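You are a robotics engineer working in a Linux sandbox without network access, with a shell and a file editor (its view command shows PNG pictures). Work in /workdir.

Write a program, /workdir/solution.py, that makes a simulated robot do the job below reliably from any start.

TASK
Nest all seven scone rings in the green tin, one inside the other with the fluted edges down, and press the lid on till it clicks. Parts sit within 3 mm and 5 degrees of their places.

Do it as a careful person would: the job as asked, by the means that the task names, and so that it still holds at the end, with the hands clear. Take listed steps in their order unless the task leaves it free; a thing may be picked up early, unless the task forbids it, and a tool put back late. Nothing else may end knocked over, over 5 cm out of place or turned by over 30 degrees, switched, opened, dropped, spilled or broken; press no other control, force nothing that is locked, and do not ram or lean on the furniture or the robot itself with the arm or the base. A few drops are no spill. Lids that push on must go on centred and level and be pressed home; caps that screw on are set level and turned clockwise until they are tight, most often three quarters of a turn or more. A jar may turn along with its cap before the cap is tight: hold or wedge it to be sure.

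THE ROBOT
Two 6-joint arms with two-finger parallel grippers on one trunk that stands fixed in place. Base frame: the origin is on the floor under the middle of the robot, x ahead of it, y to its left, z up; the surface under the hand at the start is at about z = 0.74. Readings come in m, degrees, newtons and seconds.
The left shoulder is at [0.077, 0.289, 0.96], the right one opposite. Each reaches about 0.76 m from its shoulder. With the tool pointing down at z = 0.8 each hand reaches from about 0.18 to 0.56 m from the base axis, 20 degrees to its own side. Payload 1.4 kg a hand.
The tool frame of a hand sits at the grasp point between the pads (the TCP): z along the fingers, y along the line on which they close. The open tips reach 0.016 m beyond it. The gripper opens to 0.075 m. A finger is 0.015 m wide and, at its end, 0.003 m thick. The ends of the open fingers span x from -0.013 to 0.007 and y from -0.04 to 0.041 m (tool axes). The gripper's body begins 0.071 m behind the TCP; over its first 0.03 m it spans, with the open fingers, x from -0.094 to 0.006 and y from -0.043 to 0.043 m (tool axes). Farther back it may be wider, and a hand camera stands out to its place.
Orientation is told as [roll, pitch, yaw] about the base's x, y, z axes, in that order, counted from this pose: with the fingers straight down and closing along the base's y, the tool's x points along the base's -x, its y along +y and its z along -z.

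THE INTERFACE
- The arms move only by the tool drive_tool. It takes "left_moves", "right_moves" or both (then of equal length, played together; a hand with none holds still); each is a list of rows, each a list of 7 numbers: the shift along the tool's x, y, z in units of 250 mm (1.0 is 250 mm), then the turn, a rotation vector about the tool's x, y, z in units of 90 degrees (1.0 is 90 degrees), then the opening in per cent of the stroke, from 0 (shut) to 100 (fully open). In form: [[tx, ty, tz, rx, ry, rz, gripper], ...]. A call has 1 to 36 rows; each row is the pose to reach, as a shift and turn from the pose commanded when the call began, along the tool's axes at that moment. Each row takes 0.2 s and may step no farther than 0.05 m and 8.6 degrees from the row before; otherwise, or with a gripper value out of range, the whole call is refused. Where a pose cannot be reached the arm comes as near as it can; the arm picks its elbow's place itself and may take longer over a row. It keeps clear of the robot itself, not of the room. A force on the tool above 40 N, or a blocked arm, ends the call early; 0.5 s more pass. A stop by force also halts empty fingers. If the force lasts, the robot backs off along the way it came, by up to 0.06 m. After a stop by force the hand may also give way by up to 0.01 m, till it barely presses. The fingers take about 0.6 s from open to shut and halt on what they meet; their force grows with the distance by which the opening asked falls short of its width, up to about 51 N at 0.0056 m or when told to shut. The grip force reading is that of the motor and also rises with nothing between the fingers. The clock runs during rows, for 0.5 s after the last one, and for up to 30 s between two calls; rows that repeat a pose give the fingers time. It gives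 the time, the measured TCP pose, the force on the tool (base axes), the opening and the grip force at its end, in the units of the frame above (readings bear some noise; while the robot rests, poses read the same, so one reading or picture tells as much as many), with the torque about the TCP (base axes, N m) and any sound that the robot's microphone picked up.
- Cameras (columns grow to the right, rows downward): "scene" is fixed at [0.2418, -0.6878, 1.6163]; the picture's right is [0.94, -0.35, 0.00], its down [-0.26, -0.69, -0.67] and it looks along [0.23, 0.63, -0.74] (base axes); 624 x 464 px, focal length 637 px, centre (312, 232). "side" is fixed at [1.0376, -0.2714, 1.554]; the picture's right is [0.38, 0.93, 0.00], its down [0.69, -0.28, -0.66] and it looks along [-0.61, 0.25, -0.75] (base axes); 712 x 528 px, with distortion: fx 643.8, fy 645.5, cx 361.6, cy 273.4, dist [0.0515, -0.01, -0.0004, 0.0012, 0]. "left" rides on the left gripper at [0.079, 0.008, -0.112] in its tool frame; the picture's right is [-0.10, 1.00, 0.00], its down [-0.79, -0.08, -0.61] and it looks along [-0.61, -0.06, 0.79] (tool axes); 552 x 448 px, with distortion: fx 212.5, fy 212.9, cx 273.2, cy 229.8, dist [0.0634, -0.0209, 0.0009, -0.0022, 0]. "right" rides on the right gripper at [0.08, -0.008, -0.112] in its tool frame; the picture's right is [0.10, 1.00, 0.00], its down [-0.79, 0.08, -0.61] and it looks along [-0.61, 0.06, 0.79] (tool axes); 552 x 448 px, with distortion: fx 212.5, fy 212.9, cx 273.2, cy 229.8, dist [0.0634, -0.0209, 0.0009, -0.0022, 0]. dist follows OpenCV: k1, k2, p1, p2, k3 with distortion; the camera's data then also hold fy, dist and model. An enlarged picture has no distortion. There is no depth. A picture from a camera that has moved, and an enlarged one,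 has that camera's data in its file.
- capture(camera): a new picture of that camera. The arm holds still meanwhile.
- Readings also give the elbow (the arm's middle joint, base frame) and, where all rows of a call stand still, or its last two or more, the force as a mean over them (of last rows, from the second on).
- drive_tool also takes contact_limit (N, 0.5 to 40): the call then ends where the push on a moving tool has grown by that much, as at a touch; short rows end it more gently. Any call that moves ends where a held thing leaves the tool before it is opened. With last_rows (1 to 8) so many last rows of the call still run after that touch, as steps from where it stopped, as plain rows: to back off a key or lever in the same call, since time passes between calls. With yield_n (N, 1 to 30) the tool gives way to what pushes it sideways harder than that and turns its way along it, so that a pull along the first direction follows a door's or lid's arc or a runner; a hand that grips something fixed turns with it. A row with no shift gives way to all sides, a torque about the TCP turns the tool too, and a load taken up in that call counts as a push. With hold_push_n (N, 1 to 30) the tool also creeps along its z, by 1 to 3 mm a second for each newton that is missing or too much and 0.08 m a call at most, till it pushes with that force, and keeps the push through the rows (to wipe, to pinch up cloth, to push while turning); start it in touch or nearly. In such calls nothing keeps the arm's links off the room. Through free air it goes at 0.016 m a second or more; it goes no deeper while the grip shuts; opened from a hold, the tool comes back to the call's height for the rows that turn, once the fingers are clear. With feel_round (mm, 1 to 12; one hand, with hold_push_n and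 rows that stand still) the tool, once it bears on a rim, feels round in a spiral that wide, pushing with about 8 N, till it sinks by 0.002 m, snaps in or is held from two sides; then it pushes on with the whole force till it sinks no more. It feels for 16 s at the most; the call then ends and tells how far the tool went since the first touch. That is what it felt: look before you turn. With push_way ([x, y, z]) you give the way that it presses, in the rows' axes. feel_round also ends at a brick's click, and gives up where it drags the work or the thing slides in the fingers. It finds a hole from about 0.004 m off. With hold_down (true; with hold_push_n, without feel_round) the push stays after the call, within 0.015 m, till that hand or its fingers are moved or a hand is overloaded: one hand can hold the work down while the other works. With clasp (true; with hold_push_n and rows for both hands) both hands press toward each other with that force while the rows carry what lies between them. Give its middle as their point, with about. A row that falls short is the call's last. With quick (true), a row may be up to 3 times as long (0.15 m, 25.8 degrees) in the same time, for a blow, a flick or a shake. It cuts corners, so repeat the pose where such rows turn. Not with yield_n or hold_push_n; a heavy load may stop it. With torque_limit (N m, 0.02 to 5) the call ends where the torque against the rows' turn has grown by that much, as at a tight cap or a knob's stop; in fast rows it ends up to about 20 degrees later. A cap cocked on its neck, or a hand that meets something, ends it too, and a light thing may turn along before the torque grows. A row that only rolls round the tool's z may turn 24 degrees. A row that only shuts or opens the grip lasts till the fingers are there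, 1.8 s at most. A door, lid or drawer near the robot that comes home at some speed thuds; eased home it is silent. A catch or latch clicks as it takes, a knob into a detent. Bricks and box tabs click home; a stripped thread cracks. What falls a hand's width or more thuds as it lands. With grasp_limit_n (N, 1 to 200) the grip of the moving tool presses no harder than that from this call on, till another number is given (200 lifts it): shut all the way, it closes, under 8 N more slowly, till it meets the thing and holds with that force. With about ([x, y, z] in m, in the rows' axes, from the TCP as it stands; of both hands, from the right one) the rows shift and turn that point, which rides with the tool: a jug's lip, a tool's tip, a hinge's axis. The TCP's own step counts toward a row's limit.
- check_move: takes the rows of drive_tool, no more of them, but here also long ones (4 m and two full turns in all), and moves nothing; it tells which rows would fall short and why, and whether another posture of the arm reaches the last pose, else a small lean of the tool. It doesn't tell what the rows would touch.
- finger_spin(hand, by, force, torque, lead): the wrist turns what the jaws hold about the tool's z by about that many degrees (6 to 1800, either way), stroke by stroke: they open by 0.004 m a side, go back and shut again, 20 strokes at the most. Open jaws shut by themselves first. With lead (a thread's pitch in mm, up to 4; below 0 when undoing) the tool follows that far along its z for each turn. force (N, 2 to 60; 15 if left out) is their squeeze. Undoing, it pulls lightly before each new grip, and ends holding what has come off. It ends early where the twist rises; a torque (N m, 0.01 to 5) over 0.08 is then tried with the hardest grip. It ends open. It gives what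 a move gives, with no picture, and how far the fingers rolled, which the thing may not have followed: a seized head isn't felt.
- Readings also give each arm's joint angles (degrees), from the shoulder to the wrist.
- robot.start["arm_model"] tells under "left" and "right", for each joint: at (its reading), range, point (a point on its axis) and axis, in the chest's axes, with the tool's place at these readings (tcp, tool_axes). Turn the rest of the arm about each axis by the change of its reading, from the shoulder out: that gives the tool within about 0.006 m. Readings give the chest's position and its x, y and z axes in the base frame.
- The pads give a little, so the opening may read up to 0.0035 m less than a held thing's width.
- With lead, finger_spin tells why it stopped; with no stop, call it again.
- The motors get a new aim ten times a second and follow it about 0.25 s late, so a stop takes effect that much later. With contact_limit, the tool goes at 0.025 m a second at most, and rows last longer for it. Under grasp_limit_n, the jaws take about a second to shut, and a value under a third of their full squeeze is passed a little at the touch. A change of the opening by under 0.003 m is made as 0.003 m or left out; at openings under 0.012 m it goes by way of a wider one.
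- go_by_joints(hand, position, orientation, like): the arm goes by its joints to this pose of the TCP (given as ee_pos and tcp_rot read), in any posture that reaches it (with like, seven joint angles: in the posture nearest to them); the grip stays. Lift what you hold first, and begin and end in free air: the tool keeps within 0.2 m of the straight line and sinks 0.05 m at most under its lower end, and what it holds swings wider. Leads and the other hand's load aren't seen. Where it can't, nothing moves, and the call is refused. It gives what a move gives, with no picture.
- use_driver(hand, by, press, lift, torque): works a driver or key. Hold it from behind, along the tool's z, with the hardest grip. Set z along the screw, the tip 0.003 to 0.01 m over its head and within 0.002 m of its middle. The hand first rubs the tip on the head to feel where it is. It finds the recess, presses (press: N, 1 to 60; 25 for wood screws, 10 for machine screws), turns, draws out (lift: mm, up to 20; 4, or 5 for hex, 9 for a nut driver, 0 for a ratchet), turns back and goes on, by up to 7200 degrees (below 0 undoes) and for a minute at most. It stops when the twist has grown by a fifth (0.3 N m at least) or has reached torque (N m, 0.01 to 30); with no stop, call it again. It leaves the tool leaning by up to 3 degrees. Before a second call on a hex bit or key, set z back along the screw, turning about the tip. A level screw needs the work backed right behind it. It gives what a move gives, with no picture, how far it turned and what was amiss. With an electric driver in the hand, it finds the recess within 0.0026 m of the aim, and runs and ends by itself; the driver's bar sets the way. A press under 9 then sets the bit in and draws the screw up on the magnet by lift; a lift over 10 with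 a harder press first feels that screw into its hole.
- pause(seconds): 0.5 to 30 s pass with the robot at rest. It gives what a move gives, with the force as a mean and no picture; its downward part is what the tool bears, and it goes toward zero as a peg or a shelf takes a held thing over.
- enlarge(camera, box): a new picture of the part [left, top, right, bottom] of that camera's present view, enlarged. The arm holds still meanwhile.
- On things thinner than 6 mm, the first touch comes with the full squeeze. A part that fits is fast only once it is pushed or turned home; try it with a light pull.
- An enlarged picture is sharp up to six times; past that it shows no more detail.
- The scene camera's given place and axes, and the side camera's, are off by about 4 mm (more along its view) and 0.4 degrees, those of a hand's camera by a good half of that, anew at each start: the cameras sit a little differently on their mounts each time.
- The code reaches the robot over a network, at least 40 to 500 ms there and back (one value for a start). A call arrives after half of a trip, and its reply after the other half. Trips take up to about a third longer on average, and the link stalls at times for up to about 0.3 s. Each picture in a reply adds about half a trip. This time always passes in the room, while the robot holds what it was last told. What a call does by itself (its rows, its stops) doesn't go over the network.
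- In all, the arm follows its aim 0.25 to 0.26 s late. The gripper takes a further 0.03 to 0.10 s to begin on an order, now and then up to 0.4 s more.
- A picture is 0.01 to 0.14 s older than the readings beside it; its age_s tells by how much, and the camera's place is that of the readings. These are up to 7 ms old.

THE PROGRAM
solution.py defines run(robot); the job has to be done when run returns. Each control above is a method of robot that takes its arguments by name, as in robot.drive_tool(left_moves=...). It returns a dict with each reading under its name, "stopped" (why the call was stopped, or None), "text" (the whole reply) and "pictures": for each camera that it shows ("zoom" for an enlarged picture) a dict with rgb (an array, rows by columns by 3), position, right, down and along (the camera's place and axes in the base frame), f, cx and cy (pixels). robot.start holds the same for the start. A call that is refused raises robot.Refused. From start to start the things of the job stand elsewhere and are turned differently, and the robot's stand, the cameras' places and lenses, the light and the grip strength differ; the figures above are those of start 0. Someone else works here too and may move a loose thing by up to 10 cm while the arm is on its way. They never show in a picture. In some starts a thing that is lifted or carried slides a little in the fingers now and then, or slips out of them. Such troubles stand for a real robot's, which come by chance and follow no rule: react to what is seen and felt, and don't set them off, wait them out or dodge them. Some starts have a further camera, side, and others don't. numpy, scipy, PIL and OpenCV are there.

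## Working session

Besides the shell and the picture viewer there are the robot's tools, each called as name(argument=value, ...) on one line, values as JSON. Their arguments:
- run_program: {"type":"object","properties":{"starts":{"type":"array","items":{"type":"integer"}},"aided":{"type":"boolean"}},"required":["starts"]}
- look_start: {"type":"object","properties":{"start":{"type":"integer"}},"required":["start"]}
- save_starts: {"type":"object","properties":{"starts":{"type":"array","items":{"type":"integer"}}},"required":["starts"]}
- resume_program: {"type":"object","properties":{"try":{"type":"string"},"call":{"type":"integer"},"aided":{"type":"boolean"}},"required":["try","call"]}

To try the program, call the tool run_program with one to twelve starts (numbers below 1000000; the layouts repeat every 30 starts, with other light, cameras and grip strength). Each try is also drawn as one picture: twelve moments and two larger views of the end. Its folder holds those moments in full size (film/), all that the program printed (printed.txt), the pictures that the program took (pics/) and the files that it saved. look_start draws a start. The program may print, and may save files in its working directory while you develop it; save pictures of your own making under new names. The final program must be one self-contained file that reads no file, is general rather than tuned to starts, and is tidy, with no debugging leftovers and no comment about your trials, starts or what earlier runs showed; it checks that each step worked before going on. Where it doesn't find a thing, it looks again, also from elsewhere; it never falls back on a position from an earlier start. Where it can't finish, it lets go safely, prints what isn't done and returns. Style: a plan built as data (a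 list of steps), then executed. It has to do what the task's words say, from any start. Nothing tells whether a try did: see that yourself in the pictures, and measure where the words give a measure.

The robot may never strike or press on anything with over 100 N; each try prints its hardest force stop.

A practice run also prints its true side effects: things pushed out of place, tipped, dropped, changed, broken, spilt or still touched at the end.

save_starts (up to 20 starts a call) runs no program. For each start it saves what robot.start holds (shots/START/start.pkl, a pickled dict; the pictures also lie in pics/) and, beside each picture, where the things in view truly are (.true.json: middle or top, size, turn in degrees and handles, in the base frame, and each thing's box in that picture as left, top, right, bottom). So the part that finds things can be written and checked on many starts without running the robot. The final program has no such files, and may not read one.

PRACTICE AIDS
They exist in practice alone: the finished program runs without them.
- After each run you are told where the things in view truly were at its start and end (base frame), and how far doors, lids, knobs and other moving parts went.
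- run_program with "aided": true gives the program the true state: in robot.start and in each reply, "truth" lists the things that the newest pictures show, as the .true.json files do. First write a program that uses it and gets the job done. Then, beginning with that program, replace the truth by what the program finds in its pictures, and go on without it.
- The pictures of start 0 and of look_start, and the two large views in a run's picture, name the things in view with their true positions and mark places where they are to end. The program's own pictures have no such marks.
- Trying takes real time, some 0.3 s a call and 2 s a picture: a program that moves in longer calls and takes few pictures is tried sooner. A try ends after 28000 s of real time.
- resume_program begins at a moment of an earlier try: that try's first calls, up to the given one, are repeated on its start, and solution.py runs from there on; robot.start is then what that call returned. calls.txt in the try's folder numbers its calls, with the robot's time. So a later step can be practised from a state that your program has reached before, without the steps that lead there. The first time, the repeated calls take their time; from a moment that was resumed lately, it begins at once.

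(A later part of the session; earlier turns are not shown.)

```bash
cd /workdir; ls; ls runs | tail -30; wc -l solution.py src/*.py; cat runs/041_start205/printed.txt; cat runs/041_start205/calls.txt | tail -80
```

```text
dev
mk.sh
pics
runs
shots
solution.py
src
start0
tmp
039_start187
039_start188
039_start189
039_start190
039_start191
039_start192
039_start193
039_start194
040_start183
040_start187
040_start188
040_start191
040_start193
040_start194
040_start195
040_start196
040_start197
040_start198
041_start199
041_start200
041_start201
041_start202
041_start203
041_start204
041_start205
041_start206
041_start207
041_start208
041_start209
041_start210
  1533 solution.py
   109 src/10_geo.py
   240 src/20_vision.py
   139 src/25_parts.py
   232 src/30_arm.py
   245 src/40_bench.py
   274 src/50_hands.py
   236 src/60_job.py
    48 src/90_run.py
  3056 total
Could not nest the 80 mm ring: the left arm stopped short (stopped in row 7 (left hand): the held thing left the tool; the commanded pose is now the measured one).
Could not nest the 80 mm ring: the 80 mm ring is nowhere to be seen.
Could not nest the 80 mm ring: the 80 mm ring is no longer where it was.
Could not nest the 80 mm ring: the left arm stopped short (stopped in row 2 (left hand): the arm was blocked; the commanded pose is now the measured one).
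Could not nest the 80 mm ring: the left arm stopped short (stopped in row 13 (left hand): the arm was blocked (hand on something outside); the commanded pose is now the measured one).
Could not nest the 80 mm ring: the 80 mm ring is nowhere to be seen.
Not done: nest the 80 mm ring; centre the 80 mm ring; nest the 70 mm ring; centre the 70 mm ring; nest the 60 mm ring; centre the 60 mm ring; nest the 50 mm ring; centre the 50 mm ring; nest the 40 mm ring; centre the 40 mm ring; nest the 30 mm ring; centre the 30 mm ring; press the lid on.
452 625.0 s enlarge
453 625.4 s enlarge
454 625.6 s enlarge
455 625.9 s enlarge
456 626.2 s enlarge
457 626.5 s enlarge
458 626.8 s enlarge
459 635.3 s drive_tool
460 638.9 s drive_tool
461 639.0 s enlarge
462 641.3 s drive_tool
463 641.5 s enlarge
464 644.4 s drive_tool
465 644.5 s enlarge
466 644.8 s enlarge
467 645.1 s enlarge
468 645.4 s enlarge
469 649.4 s drive_tool
470 649.6 s enlarge
471 651.8 s drive_tool
472 652.0 s enlarge
473 656.5 s drive_tool
474 660.0 s drive_tool
475 660.2 s enlarge
476 660.4 s enlarge
477 660.7 s enlarge
478 661.0 s enlarge
479 664.4 s drive_tool
480 664.6 s enlarge
481 664.9 s enlarge
482 665.1 s enlarge
483 665.4 s enlarge
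484 669.7 s drive_tool
485 671.8 s drive_tool
486 672.0 s enlarge
487 672.3 s enlarge
488 672.5 s enlarge
489 672.8 s enlarge
490 676.1 s drive_tool
491 678.4 s drive_tool
492 678.6 s enlarge
493 678.9 s enlarge
494 679.1 s enlarge
495 679.4 s enlarge
496 683.0 s drive_tool
497 683.1 s enlarge
498 685.5 s drive_tool
499 689.6 s drive_tool
500 689.8 s enlarge
501 690.0 s enlarge
502 690.3 s enlarge
503 690.6 s enlarge
504 694.4 s drive_tool
505 694.6 s enlarge
506 697.9 s drive_tool
507 700.4 s drive_tool
508 700.6 s enlarge
509 700.8 s enlarge
510 701.1 s enlarge
511 701.4 s enlarge
512 705.4 s drive_tool
513 708.5 s drive_tool
514 708.6 s enlarge
515 708.9 s enlarge
516 709.2 s enlarge
517 709.5 s enlarge
518 713.7 s drive_tool
519 713.9 s enlarge
520 714.2 s enlarge
521 714.5 s enlarge
522 714.7 s enlarge
523 718.7 s drive_tool
524 718.9 s enlarge
525 721.5 s drive_tool
526 721.7 s enlarge
527 724.4 s drive_tool
528 724.6 s enlarge
529 727.2 s drive_tool
530 727.4 s enlarge
531 730.7 s drive_tool
```

View /workdir/runs/041_start205/film.png

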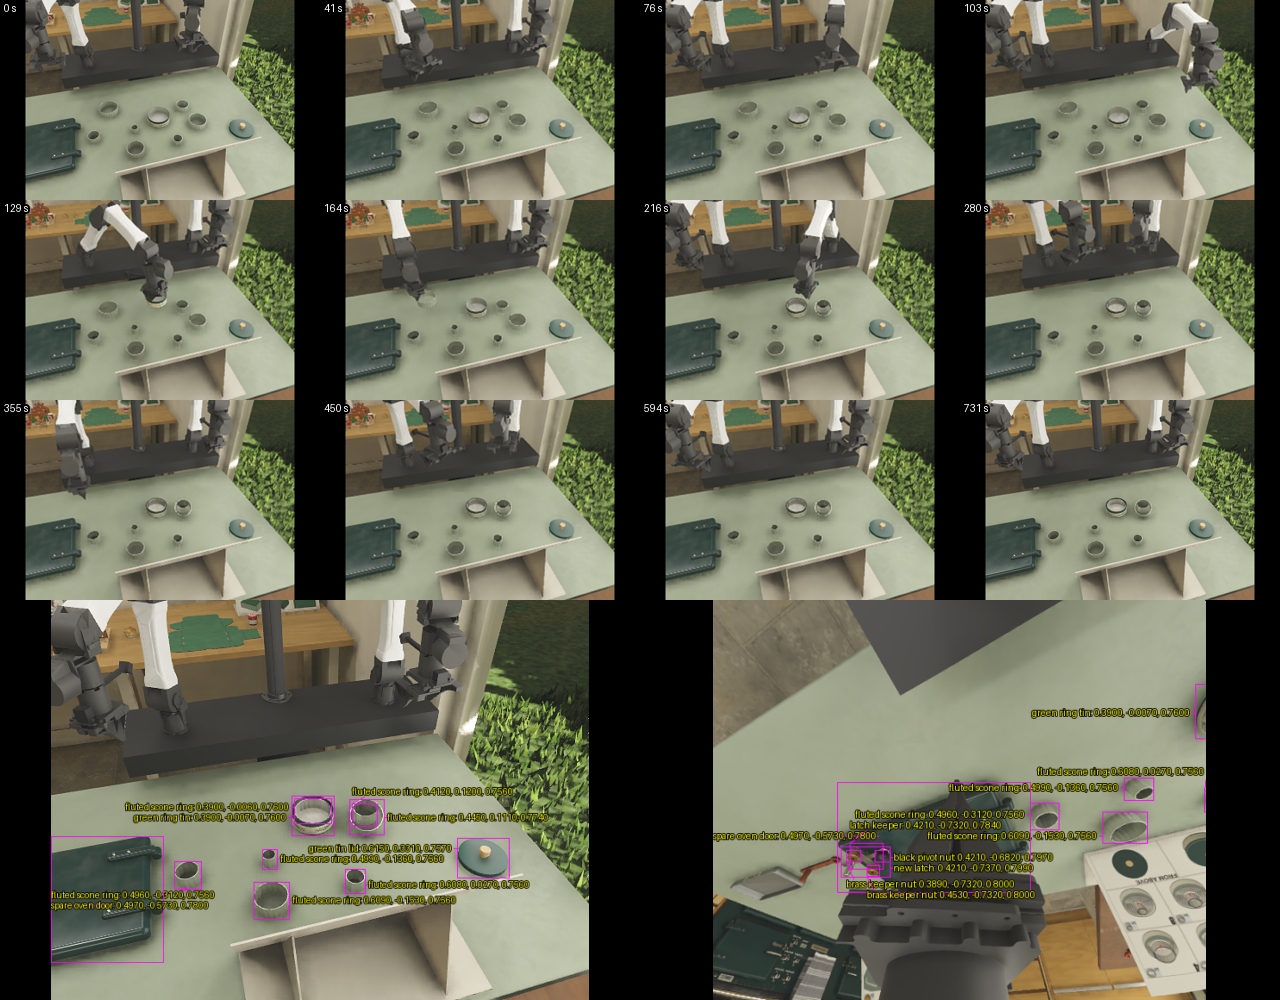

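```bash
cd /workdir; cat src/10_geo.py src/20_vision.py src/25_parts.py
```

```text
"""Nests seven scone rings in their tin, the largest first, and presses the lid on.

The fixed cameras suggest where the parts are. The hands' cameras make sure of each one, and what they see also
corrects the arms' readings. Every pick and every insertion is steered by fresh pictures; over the tin the idle hand
watches from the side. Each ring is checked in the tin and nudged to the middle if need be, and the lid is pressed ever
harder until it clicks. After trouble the hand puts down what it holds, and the step is tried again. The plan is at
the end of this file.

Lengths are in metres and angles in radians unless a name says otherwise. A pose is a 4 x 4 matrix in the base frame.
"""
import itertools
from dataclasses import dataclass
from typing import Callable

import cv2
import numpy as np
from scipy import ndimage

MM = 0.001
DEG = np.pi / 180
UP = np.array([0.0, 0.0, 1.0])
TABLE = 0.74

# The fingers, in tool axes: where they end, their edge that faces the camera, and how they grow from the tip up.
TIP_Z = 16 * MM
FINGER_FRONT = 6.5 * MM
FINGERTIP = np.array([FINGER_FRONT, 0, TIP_Z])
TIP_MIDDLE = UP * TIP_Z
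FINGER_HEIGHTS = np.array([0.0, 26.7, 72.0]) * MM
FINGER_THICKNESS = np.array([2.95, 7.65, 27.0]) * MM
FINGER_BACK = np.array([-6.6, -28.1, -72.0]) * MM
STROKE = 75 * MM


# ------------------------------------------------------------------------------------------------------- geometry

def turn(vector):
    return cv2.Rodrigues(np.array(vector, float))[0]


def turn_vector(rotation):
    return cv2.Rodrigues(np.ascontiguousarray(rotation))[0].ravel()


def frame(position, rotation=np.eye(3)):
    pose = np.eye(4)
    pose[:3, :3], pose[:3, 3] = rotation, position
    return pose


def moved(pose, shift, vector=(0, 0, 0)):
    """The pose shifted, and turned about its own origin, both along the base axes."""
    return frame(pose[:3, 3] + shift, turn(vector) @ pose[:3, :3])


def difference(goal, pose):
    """The shift and the turn that take the pose to the goal."""
    return np.r_[goal[:3, 3] - pose[:3, 3], turn_vector(goal[:3, :3] @ pose[:3, :3].T)]


def apply(pose, points):
    return points @ pose[:3, :3].T + pose[:3, 3]


def inverse(pose):
    return frame(-pose[:3, :3].T @ pose[:3, 3], pose[:3, :3].T)


def tool_axes(yaw, pitch=0.0, roll=0.0):
    return turn([0, 0, yaw]) @ turn([0, pitch, 0]) @ turn([roll, 0, 0]) @ np.diag([-1.0, 1.0, -1.0])


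def bearing(vector):
    return np.arctan2(vector[1], vector[0])


def toward(angle):
    return np.array([np.cos(angle), np.sin(angle)])


def length(vector):
    return np.linalg.norm(vector, axis=-1)


def unit(vector):
    return vector / (length(vector)[..., None] + 1e-12)


def arc(radius, z, start, end, count=96):
    """Points on a level arc, as dense as `count` points round a whole circle."""
    angles = np.linspace(start, end, max(round((end - start) * count / (2 * np.pi)), 4), endpoint=False)
    return np.c_[radius * toward(angles).T, np.full(len(angles), z)]


def circle(radius, z=0.0, count=96):
    return arc(radius, z, 0, 2 * np.pi, count)


def finger_section(height):
    """A finger's thickness and the x of its far edge at this height over its tip."""
    return np.interp(height, FINGER_HEIGHTS, FINGER_THICKNESS), np.interp(height, FINGER_HEIGHTS, FINGER_BACK)


def finger_corners(gap, side, heights):
    return np.array([[x, side * (gap / 2 + y), TIP_Z - height] for height in heights
                     for thickness, back in [finger_section(height)]
                     for x in (FINGER_FRONT, back) for y in (0, thickness)])


# --------------------------------------------------------------------------------------------------------- vision

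RIM = 1 * MM
PROFILE_STEP = 0.25 * MM


def soft(value, half):
    return value / (np.abs(value) + half)


def edge_response(kind, slope):
    """How much an outline of this kind shows. slope(d) gives brightness and greenness steps d further out."""
    if kind == "ring":
        inner, outer = (soft(side * (slope(-side * RIM) + slope(-side * RIM / 2))[..., 0], 0.3) for side in (1, -1))
        return (np.maximum(inner, -0.3 * inner) + np.maximum(outer, -0.3 * outer)) / 2
    here = slope(0)
    bright, green = soft(here[..., 0], 0.25), soft(here[..., 1], 0.1)
    if kind == "tin":
        return 0.7 * np.maximum(green, 0) + 0.3 * np.abs(bright)
    if kind == "lid":
        return 0.5 * np.maximum(-green, 0) + 0.5 * np.maximum(bright, -0.4 * bright)
    return 0.6 * np.maximum(bright, -0.4 * bright) + 0.4 * np.maximum(green, 0)


def camera_pose(picture):
    u, _, vt = np.linalg.svd(np.c_[picture["right"], picture["down"], picture["along"]])
    return frame(picture["position"], u @ vt)


class View:
    """A picture with its camera's pose; a hand's picture also has the tool's pose at that moment."""

    def __init__(self, picture, pose=None, tool=None):
        self.picture, self.tool = picture, tool
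        self.pose = camera_pose(picture) if pose is None else pose
        logs = np.log(picture["rgb"].astype(np.float32) + 20)
        self.layers = np.dstack([logs.mean(2), logs[..., 1] - logs[..., 0], logs[..., 1] - logs[..., 2]])
        self.clear = np.zeros(logs.shape[:2], np.uint8)
        self.clear[3:-3, 3:-3] = 1

    def depth(self, points):
        return np.maximum((points - self.pose[:3, 3]) @ self.pose[:3, 2], 2 * MM)

    def project(self, points):
        picture = self.picture
        x, y = np.moveaxis((points - self.pose[:3, 3]) @ self.pose[:3, :2], -1, 0) / self.depth(points)
        if "dist" in picture:
            k1, k2, p1, p2, _ = picture["dist"]
            r = np.minimum(x * x + y * y, 3.0)
            k = 1 + k1 * r + k2 * r * r
            x, y = x * k + 2 * p1 * x * y + p2 * (r + 2 * x * x), y * k + p1 * (r + 2 * y * y) + 2 * p2 * x * y
        return np.stack([picture["cx"] + picture["f"] * x,
                         picture["cy"] + picture.get("fy", picture["f"]) * y], -1) - 0.5

    def sample(self, pixels):
        return cv2.remap(self.layers, pixels.astype(np.float32), None, cv2.INTER_LINEAR,
                         borderMode=cv2.BORDER_REPLICATE)

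    def shows(self, pixels):
        return cv2.remap(self.clear, np.atleast_2d(pixels)[None].astype(np.float32) if pixels.ndim == 2
                         else pixels.astype(np.float32), None, cv2.INTER_NEAREST).reshape(pixels.shape[:-1]) > 0

    def cover(self, corners, margin=1.2 * MM):
        """Marks what the convex body with these corners hides."""
        hull = cv2.convexHull(np.clip(self.project(corners), -3e4, 3e4).round().astype(np.int32))
        width = 1 + 2 * round(margin * self.picture["f"] / self.depth(corners).max())
        cv2.fillConvexPoly(self.clear, hull, 0)
        cv2.polylines(self.clear, [hull], True, 0, width)

    def cover_gripper(self, tool, gap):
        for side, heights in itertools.product((1, -1), (FINGER_HEIGHTS[:2], FINGER_HEIGHTS[1:])):
            self.cover(apply(tool, finger_corners(gap, side, heights)))
        reach = 36 * MM + gap / 2
        self.cover(apply(tool, np.array(list(itertools.product((-0.094, 0.008), (-reach, reach), (-0.056, -0.15))))))

    def across(self, kind, points, reach):
        """The response along the normals of an outline, whose points run anticlockwise as the camera sees them."""
        pixels = self.project(points)
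        along = unit(np.gradient(pixels, axis=0))
        outward = np.c_[-along[:, 1], along[:, 0]]
        scale = self.picture["f"] / self.depth(points)
        steps = round((reach + 3 * MM) / PROFILE_STEP)
        offsets = np.arange(-steps, steps + 1) * PROFILE_STEP
        rays = pixels[:, None] + outward[:, None] * np.outer(scale, offsets)[..., None]
        profiles = sum(self.sample(rays + k * along[:, None]) for k in (-1.5, 0, 1.5)) / 3
        blur = max(1.2, 0.6 / np.median(scale) / PROFILE_STEP)
        slopes = ndimage.gaussian_filter1d(profiles, blur, axis=1, order=1, mode="nearest") * blur * 2.5
        response = edge_response(kind, lambda d: np.roll(slopes, -round(d / PROFILE_STEP), axis=1))
        return pixels, outward / scale[:, None], offsets, response

    def responses(self, kind, points):
        """The responses right on an outline, at those of its points that are in view."""
        pixels, _, offsets, response = self.across(kind, points, 0)
        return response[:, np.abs(offsets) < 0.4 * MM].max(1)[self.shows(pixels)]

    def fit(self, kinds, outlines, spreads, windows):
        """The x that lays outlines(x) on the picture's edges, given how far each of its numbers may be from zero."""
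        x, prior = np.zeros(len(spreads)), np.diag(1 / np.square(spreads))
        for window in np.array(windows) * MM:
            varied = [outlines(x + 1e-5 * axis) for axis in np.eye(len(x))]
            rows, misses, weights = [], [], []
            for index, (kind, points) in enumerate(zip(kinds, outlines(x))):
                pixels, normals, offsets, response = self.across(kind, points, window)
                best = (response * np.exp(-0.5 * (offsets / window) ** 2) * (np.abs(offsets) < 1.3 * window)).argmax(1)
                before, peak, after = (response[np.arange(len(best)), np.clip(best + k, 0, len(offsets) - 1)]
                                       for k in (-1, 0, 1))
                fraction = np.clip(0.5 * (before - after) / np.minimum(before - 2 * peak + after, -1e-6), -1, 1)
                others = self.project(np.array([other[index] for other in varied]))
                rows.append(np.sum((others - pixels) * normals, -1).T / 1e-5)
                misses.append(offsets[best] + fraction * PROFILE_STEP)
                weights.append(self.shows(pixels) * np.clip((peak - 0.08) / 0.4, 0, 1))
            rows, misses, weights = np.vstack(rows), np.concatenate(misses), np.concatenate(weights)
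            step = np.zeros(len(x))
            for scale in (1.0, 0.6, 0.4, 0.3, 0.3):
                trust = weights / (1 + ((misses - rows @ step) / (scale * window)) ** 2) ** 2 / (0.5 * MM) ** 2
                step = np.linalg.solve(rows.T @ (rows * trust[:, None]) + prior, rows.T @ (trust * misses) - prior @ x)
            x += step
        return x

    def fit_bead(self, outline, spreads):
        """Like fit, from close by and finer: centres outline(x) between the two edges of a ring's rolled rim."""
        x, prior = np.zeros(len(spreads)), np.diag(1 / np.square(spreads))
        offsets = np.arange(-30, 31) * RIM / 10
        for first in range(3):
            points = outline(x)
            pixels = self.project(points)
            along = unit(np.gradient(pixels, axis=0))
            outward = np.c_[-along[:, 1], along[:, 0]]

            def shift(others):
                return np.sum((self.project(others) - pixels) * outward, -1) / 1e-5

            sideways = unit(np.cross(points - self.pose[:3, 3], np.gradient(points, axis=0)))
            scale = np.abs(shift(points + 1e-5 * sideways))
            rows = np.array([shift(outline(x + 1e-5 * axis)) / scale for axis in np.eye(len(x))]).T
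            rays = pixels[:, None] + outward[:, None] * np.outer(scale, offsets)[..., None]
            profiles = sum(self.sample(rays + k * along[:, None]) for k in range(-2, 3)) / 5
            blur = 1.2 / np.median(scale) / (RIM / 10)
            slopes = ndimage.gaussian_filter1d(profiles, blur, axis=1, order=1, mode="nearest") * blur * 2.5
            edges = soft(length(slopes * [1, 1.4, 1.4]), 0.02)
            seen, step = self.shows(pixels), np.zeros(len(x))
            likelihood = np.exp(4 * sum(ndimage.shift(edges, (0, side * 9.5), order=1, mode="nearest")
                                        for side in (1, -1)))
            for width in np.repeat((0.5, 0.4, 0.3, 0.2, 0.15)[first:], 4) * MM:
                weights = likelihood * np.exp(-0.5 * ((offsets - (rows @ step)[:, None]) / width) ** 2) + 1e-30
                misses, trust = weights @ offsets / weights.sum(1), seen / (0.25 * MM) ** 2
                step = np.linalg.solve(rows.T @ (rows * trust[:, None]) + prior, rows.T @ (trust * misses) - prior @ x)
            x += step
        return x

    def flatten(self, plane, half, cell):
        """The picture as seen square on to a plane, around that plane's origin, and where it is in view."""
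        axis = np.arange(-round(half / cell), round(half / cell) + 1) * cell
        points = apply(plane, np.dstack([*np.meshgrid(axis, axis), np.zeros((len(axis),) * 2)]))
        pixels = self.project(points)
        return self.sample(pixels), self.shows(pixels) & (self.depth(points) > 0.05), axis

    def circles(self, kind, radii, plane, half, cell=0.5 * MM, count=3):
        """For each radius the likeliest circles of this kind in a plane: lists of (score, centre)."""
        pad = int((max(radii) + 2 * RIM) / cell) + 2
        layers, seen, axis = self.flatten(plane, half + pad * cell, cell)
        blur = max(0.8, 0.6 * self.depth(plane[:3, 3]) / self.picture["f"] / cell)
        dx, dy = (ndimage.gaussian_filter(layers[..., :2], (blur, blur, 0), order=order) * blur * 2.5
                  for order in ((0, 1, 0), (1, 0, 0)))

        def shifted(image, offset):
            matrix = np.float32([[1, 0, offset[0] / cell], [0, 1, offset[1] / cell]])
            return cv2.warpAffine(image, matrix, image.shape[1::-1], flags=cv2.INTER_LINEAR | cv2.WARP_INVERSE_MAP)

        size = len(axis) - 2 * pad
        sums, counts = np.zeros((2, len(radii), size, size), np.float32)
        for angle in np.arange(48) * np.pi / 24:
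            c, s = toward(angle).astype(np.float32)
            slope = dx * c + dy * s
            response = edge_response(kind, lambda d: shifted(slope, d * toward(angle)) if d else slope)
            response = (response - 0.6 * np.abs(soft(dy[..., 0] * c - dx[..., 0] * s, 0.25))) * seen
            for index, radius in enumerate(radii):
                i, j = np.round(pad + radius * toward(angle) / cell).astype(int)
                sums[index] += response[j:j + size, i:i + size]
                counts[index] += seen[j:j + size, i:i + size]
        found = []
        for scores in sums / np.sqrt(48 * np.maximum(counts, 24)):
            rows, columns = np.nonzero(scores == cv2.dilate(scores, np.ones((9, 9), np.uint8)))
            best = np.argsort(-scores[rows, columns])[:count]
            found.append([(float(scores[r, c]), apply(plane, np.array([axis[c + pad], axis[r + pad], 0])))
                          for r, c in zip(rows[best], columns[best])])
        return found


def distinct(candidates, apart=0.01):
    """Of (score, point) pairs, the best ones that lie apart, the very best first."""
    kept = []
    for score, point in sorted(candidates, key=lambda candidate: -candidate[0]):
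        if all(length(point - other) > apart for _, other in kept):
            kept.append((score, point))
    return kept


def finger_outlines(gap):
    """The edges of the open fingers that stand out against the table, in tool axes."""
    outlines = []
    for side in (1, -1):
        def point(height, back, outer):
            thickness, far = finger_section(height)
            y = gap / 2 + (thickness if outer else 0.025 * height)
            return np.array([far if back else FINGER_FRONT, side * y, TIP_Z - height])

        tip = np.linspace(point(0, False, True), point(0, False, False), 9)[3:7]
        edges = [np.linspace(point(56 * MM, False, True), point(30 * MM, False, True), 12),
                 np.linspace(point(24 * MM, False, True), point(2 * MM, False, True), 14), tip,
                 np.linspace(point(0, False, False), point(0, True, False), 8)[1:-1],
                 np.linspace(point(3 * MM, True, False), point(26 * MM, True, False), 12)]
        outlines += [edge[::side] for edge in edges]
    return outlines


def enlarged(robot, camera, whole, points):
    """An enlarged picture that holds these points, which the view `whole` of that camera locates."""
    size = np.array(whole.clear.shape[::-1])
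    pixels = np.clip(whole.project(points), 0, size)
    half = size * np.clip(np.max(np.ptp(pixels, axis=0) / size), 1 / 5, 1) / 2
    middle = np.clip((pixels.min(0) + pixels.max(0)) / 2, half, size - half)
    box = np.r_[middle - half, middle + half].round().astype(int).tolist()
    return robot.enlarge(camera=camera, box=box)["pictures"]["zoom"]


def mosaic(robot, camera, split):
    """A sharp picture of all that a camera sees, pieced together from enlarged ones."""
    whole = robot.start["pictures"][camera]
    size = np.array(whole["rgb"].shape[1::-1])
    picture = {key: split * whole[key] for key in ("f", "cx", "cy")}
    picture["rgb"] = np.zeros((*split * size[::-1], 3), np.uint8)
    for corner in np.array(list(itertools.product(range(split), repeat=2))):
        box = np.clip([corner * size // split - 4, (corner + 1) * size // split + 4], 0, size)
        tile = robot.enlarge(camera=camera, box=box.ravel().tolist())["pictures"]["zoom"]
        scale = picture["f"] / tile["f"]
        shift = [picture[key] - scale * tile[key] + (scale - 1) / 2 for key in ("cx", "cy")]
        cv2.warpAffine(tile["rgb"], np.c_[np.eye(2) * scale, shift], (split * size).tolist(), picture["rgb"],
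                       borderMode=cv2.BORDER_TRANSPARENT)
    return {**tile, **picture}
# ---------------------------------------------------------------------------------------------------------- parts

TIN_FLOOR = 4 * MM
LABEL_TOP, LABEL_BOTTOM = 27.3 * MM, 3 * MM
KNOB_WIDTH = 23 * MM
LID_SHUT = 31.5 * MM


@dataclass(eq=False)
class Part:
    """A round thing. Its frame sits in the middle of its foot; rim is the radius and the height of its top edge.

    A sighting counts if it has enough_support. Level and tilt differ from the table's only if it lies on others.
    """
    name: str
    kind: str
    radius: float
    height: float
    rim: tuple
    enough_support: float
    place: np.ndarray = None
    level: float = TABLE
    tilt: tuple = (0, 0, 0)

    @property
    def least_support(self):
        """The support that will do for a part that is already being followed."""
        return 0.78 * self.enough_support

    @property
    def foot(self):
        return np.r_[self.place, self.level]

    @property
    def hub(self):
        """The middle of the rim."""
        return UP * self.rim[1]

    def bounds(self, pose, margin=12 * MM):
        return apply(pose, np.vstack([circle(self.radius + margin, z, 12) for z in (0, self.height)]))

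    def displaced(self, pose, x):
        """The pose shifted by x[:3] and tilted by x[3:5] about the middle of the rim."""
        pivot = frame(self.hub)
        return moved(pose @ pivot, x[:3], [x[3], x[4], 0]) @ inverse(pivot)

    def edges(self, eye):
        """The kinds and the points of the outlines that an eye sees, all in the part's frame."""
        near = bearing(eye)
        if self.kind == "ring":
            return [("ring", circle(*self.rim))]
        side = np.arccos(min(self.radius / length(eye[:2]), 0.9))
        if self.kind == "lid":
            return [("lid", arc(*self.rim, near + side, near - side + 2 * np.pi)),
                    ("lid", arc(self.rim[0], 0, near - side, near + side))]
        return [("tin", circle(*self.rim))] + [(kind, arc(self.radius, z, near - 0.85 * side, near + 0.85 * side))
                                               for kind, z in (("lid", LABEL_TOP), ("tin", LABEL_BOTTOM))]

    def hide(self, view, pose):
        """Marks what the part hides in a view."""
        top, bottom = (apply(pose, circle(self.radius, z, 24)) for z in (self.rim[1], 0))
        if self.kind == "lid":
            view.cover(np.vstack([top, bottom]), 2 * MM)
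        else:
            for index in range(24):
                view.cover(np.vstack([top[[index - 1, index]], bottom[[index - 1, index]]]), 2 * MM)


def scone_ring(diameter):
    radius, height = diameter * MM / 2, 32 * MM
    return Part(f"the {diameter} mm ring", "ring", radius, height, (radius - RIM, height - RIM),
                min(0.48 - radius / 0.3, 0.38))


@dataclass
class Sighting:
    """Where a part's foot is, how well the picture bears that out, and where the rings inside it stand."""
    pose: np.ndarray
    support: float
    inside: dict

    @property
    def point(self):
        return self.pose[:3, 3]


def refine(view, part, guess, spread=4 * MM, tilt=0.8 * DEG, inside=None, windows=(2.5, 1.5, 1, 0.7)):
    """Fits a part's outlines to a view. `inside` gives rings in it with their offsets and how sure those are."""
    inside = inside or {}
    eye = apply(inverse(guess), view.pose[:3, 3])
    edges = part.edges(eye)
    own = len(edges)
    for ring, (offset, _) in inside.items():
        foot = apply(inverse(guess), guess[:3, 3] + np.r_[offset, TIN_FLOOR])
        rim = arc(*ring.rim, bearing(eye), bearing(eye) + 2 * np.pi) + foot
        crossing = rim + (eye - rim) * (part.height - rim[0, 2]) / (eye[2] - rim[0, 2])
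        edges.append(("ring", rim[length(crossing[:, :2]) < part.rim[0] - RIM]))

    def outlines(x):
        body = part.displaced(guess, x)
        shifts = np.vstack([np.zeros((own, 2)), x[5:].reshape(-1, 2)])
        return [apply(body, points) + np.r_[shift, 0] for (_, points), shift in zip(edges, shifts)]

    kinds = [kind for kind, _ in edges]
    spreads = np.r_[np.broadcast_to(spread, 3), tilt, tilt, np.repeat([doubt for _, doubt in inside.values()], 2)]
    x = view.fit(kinds, outlines, spreads, windows)
    responses = [view.responses(kind, points) for kind, points in zip(kinds, outlines(x))]
    return Sighting(part.displaced(guess, x), mean_support(np.concatenate(responses[:own]), 30),
                    {ring: (offset + shift, mean_support(seen, 12)) for (ring, (offset, _)), shift, seen
                     in zip(inside.items(), x[5:].reshape(-1, 2), responses[own:])})


def sharpen(view, part, pose, tilt):
    """A part's pose with its distance from the camera measured as well as can be."""
    if part.kind != "ring":
        return pose
    rim = circle(part.rim[0] + 0.1 * MM, part.rim[1], 160)
    return part.displaced(pose, view.fit_bead(lambda x: apply(part.displaced(pose, x), rim), [4 * MM] * 3 + [tilt] * 2))


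def mean_support(responses, least):
    return float(responses.sum() / max(len(responses), least))


def sight(view, part, guess, reach, rise=8 * MM, tilt=0.8 * DEG):
    """The best fit of a part within `reach` sideways and `rise` up or down from a guess."""
    eye = view.pose[:3, 3]
    plane = guess @ frame(part.hub)
    share = rise / abs((eye - plane[:3, 3]) @ plane[:3, 2])
    growth = share * part.rim[0]
    scales = 1 + np.linspace(-share, share, 1 + 2 * round(growth / (0.8 * MM))) * (growth > 0.4 * MM)
    found = view.circles(part.kind, part.rim[0] * scales, plane, reach, 0.5 * MM if reach < 0.04 else MM, 2)
    likeliest = sorted([(score, eye + (centre - eye) / scale) for scale, circles in zip(scales, found)
                        for score, centre in circles], key=lambda candidate: -candidate[0])[:3]
    guesses = [guess] + [moved(guess, centre - plane[:3, 3]) for _, centre in likeliest]
    return max((refine(view, part, start, [4 * MM, 4 * MM, rise / 2], tilt) for start in guesses),
               key=lambda fit: fit.support)
```

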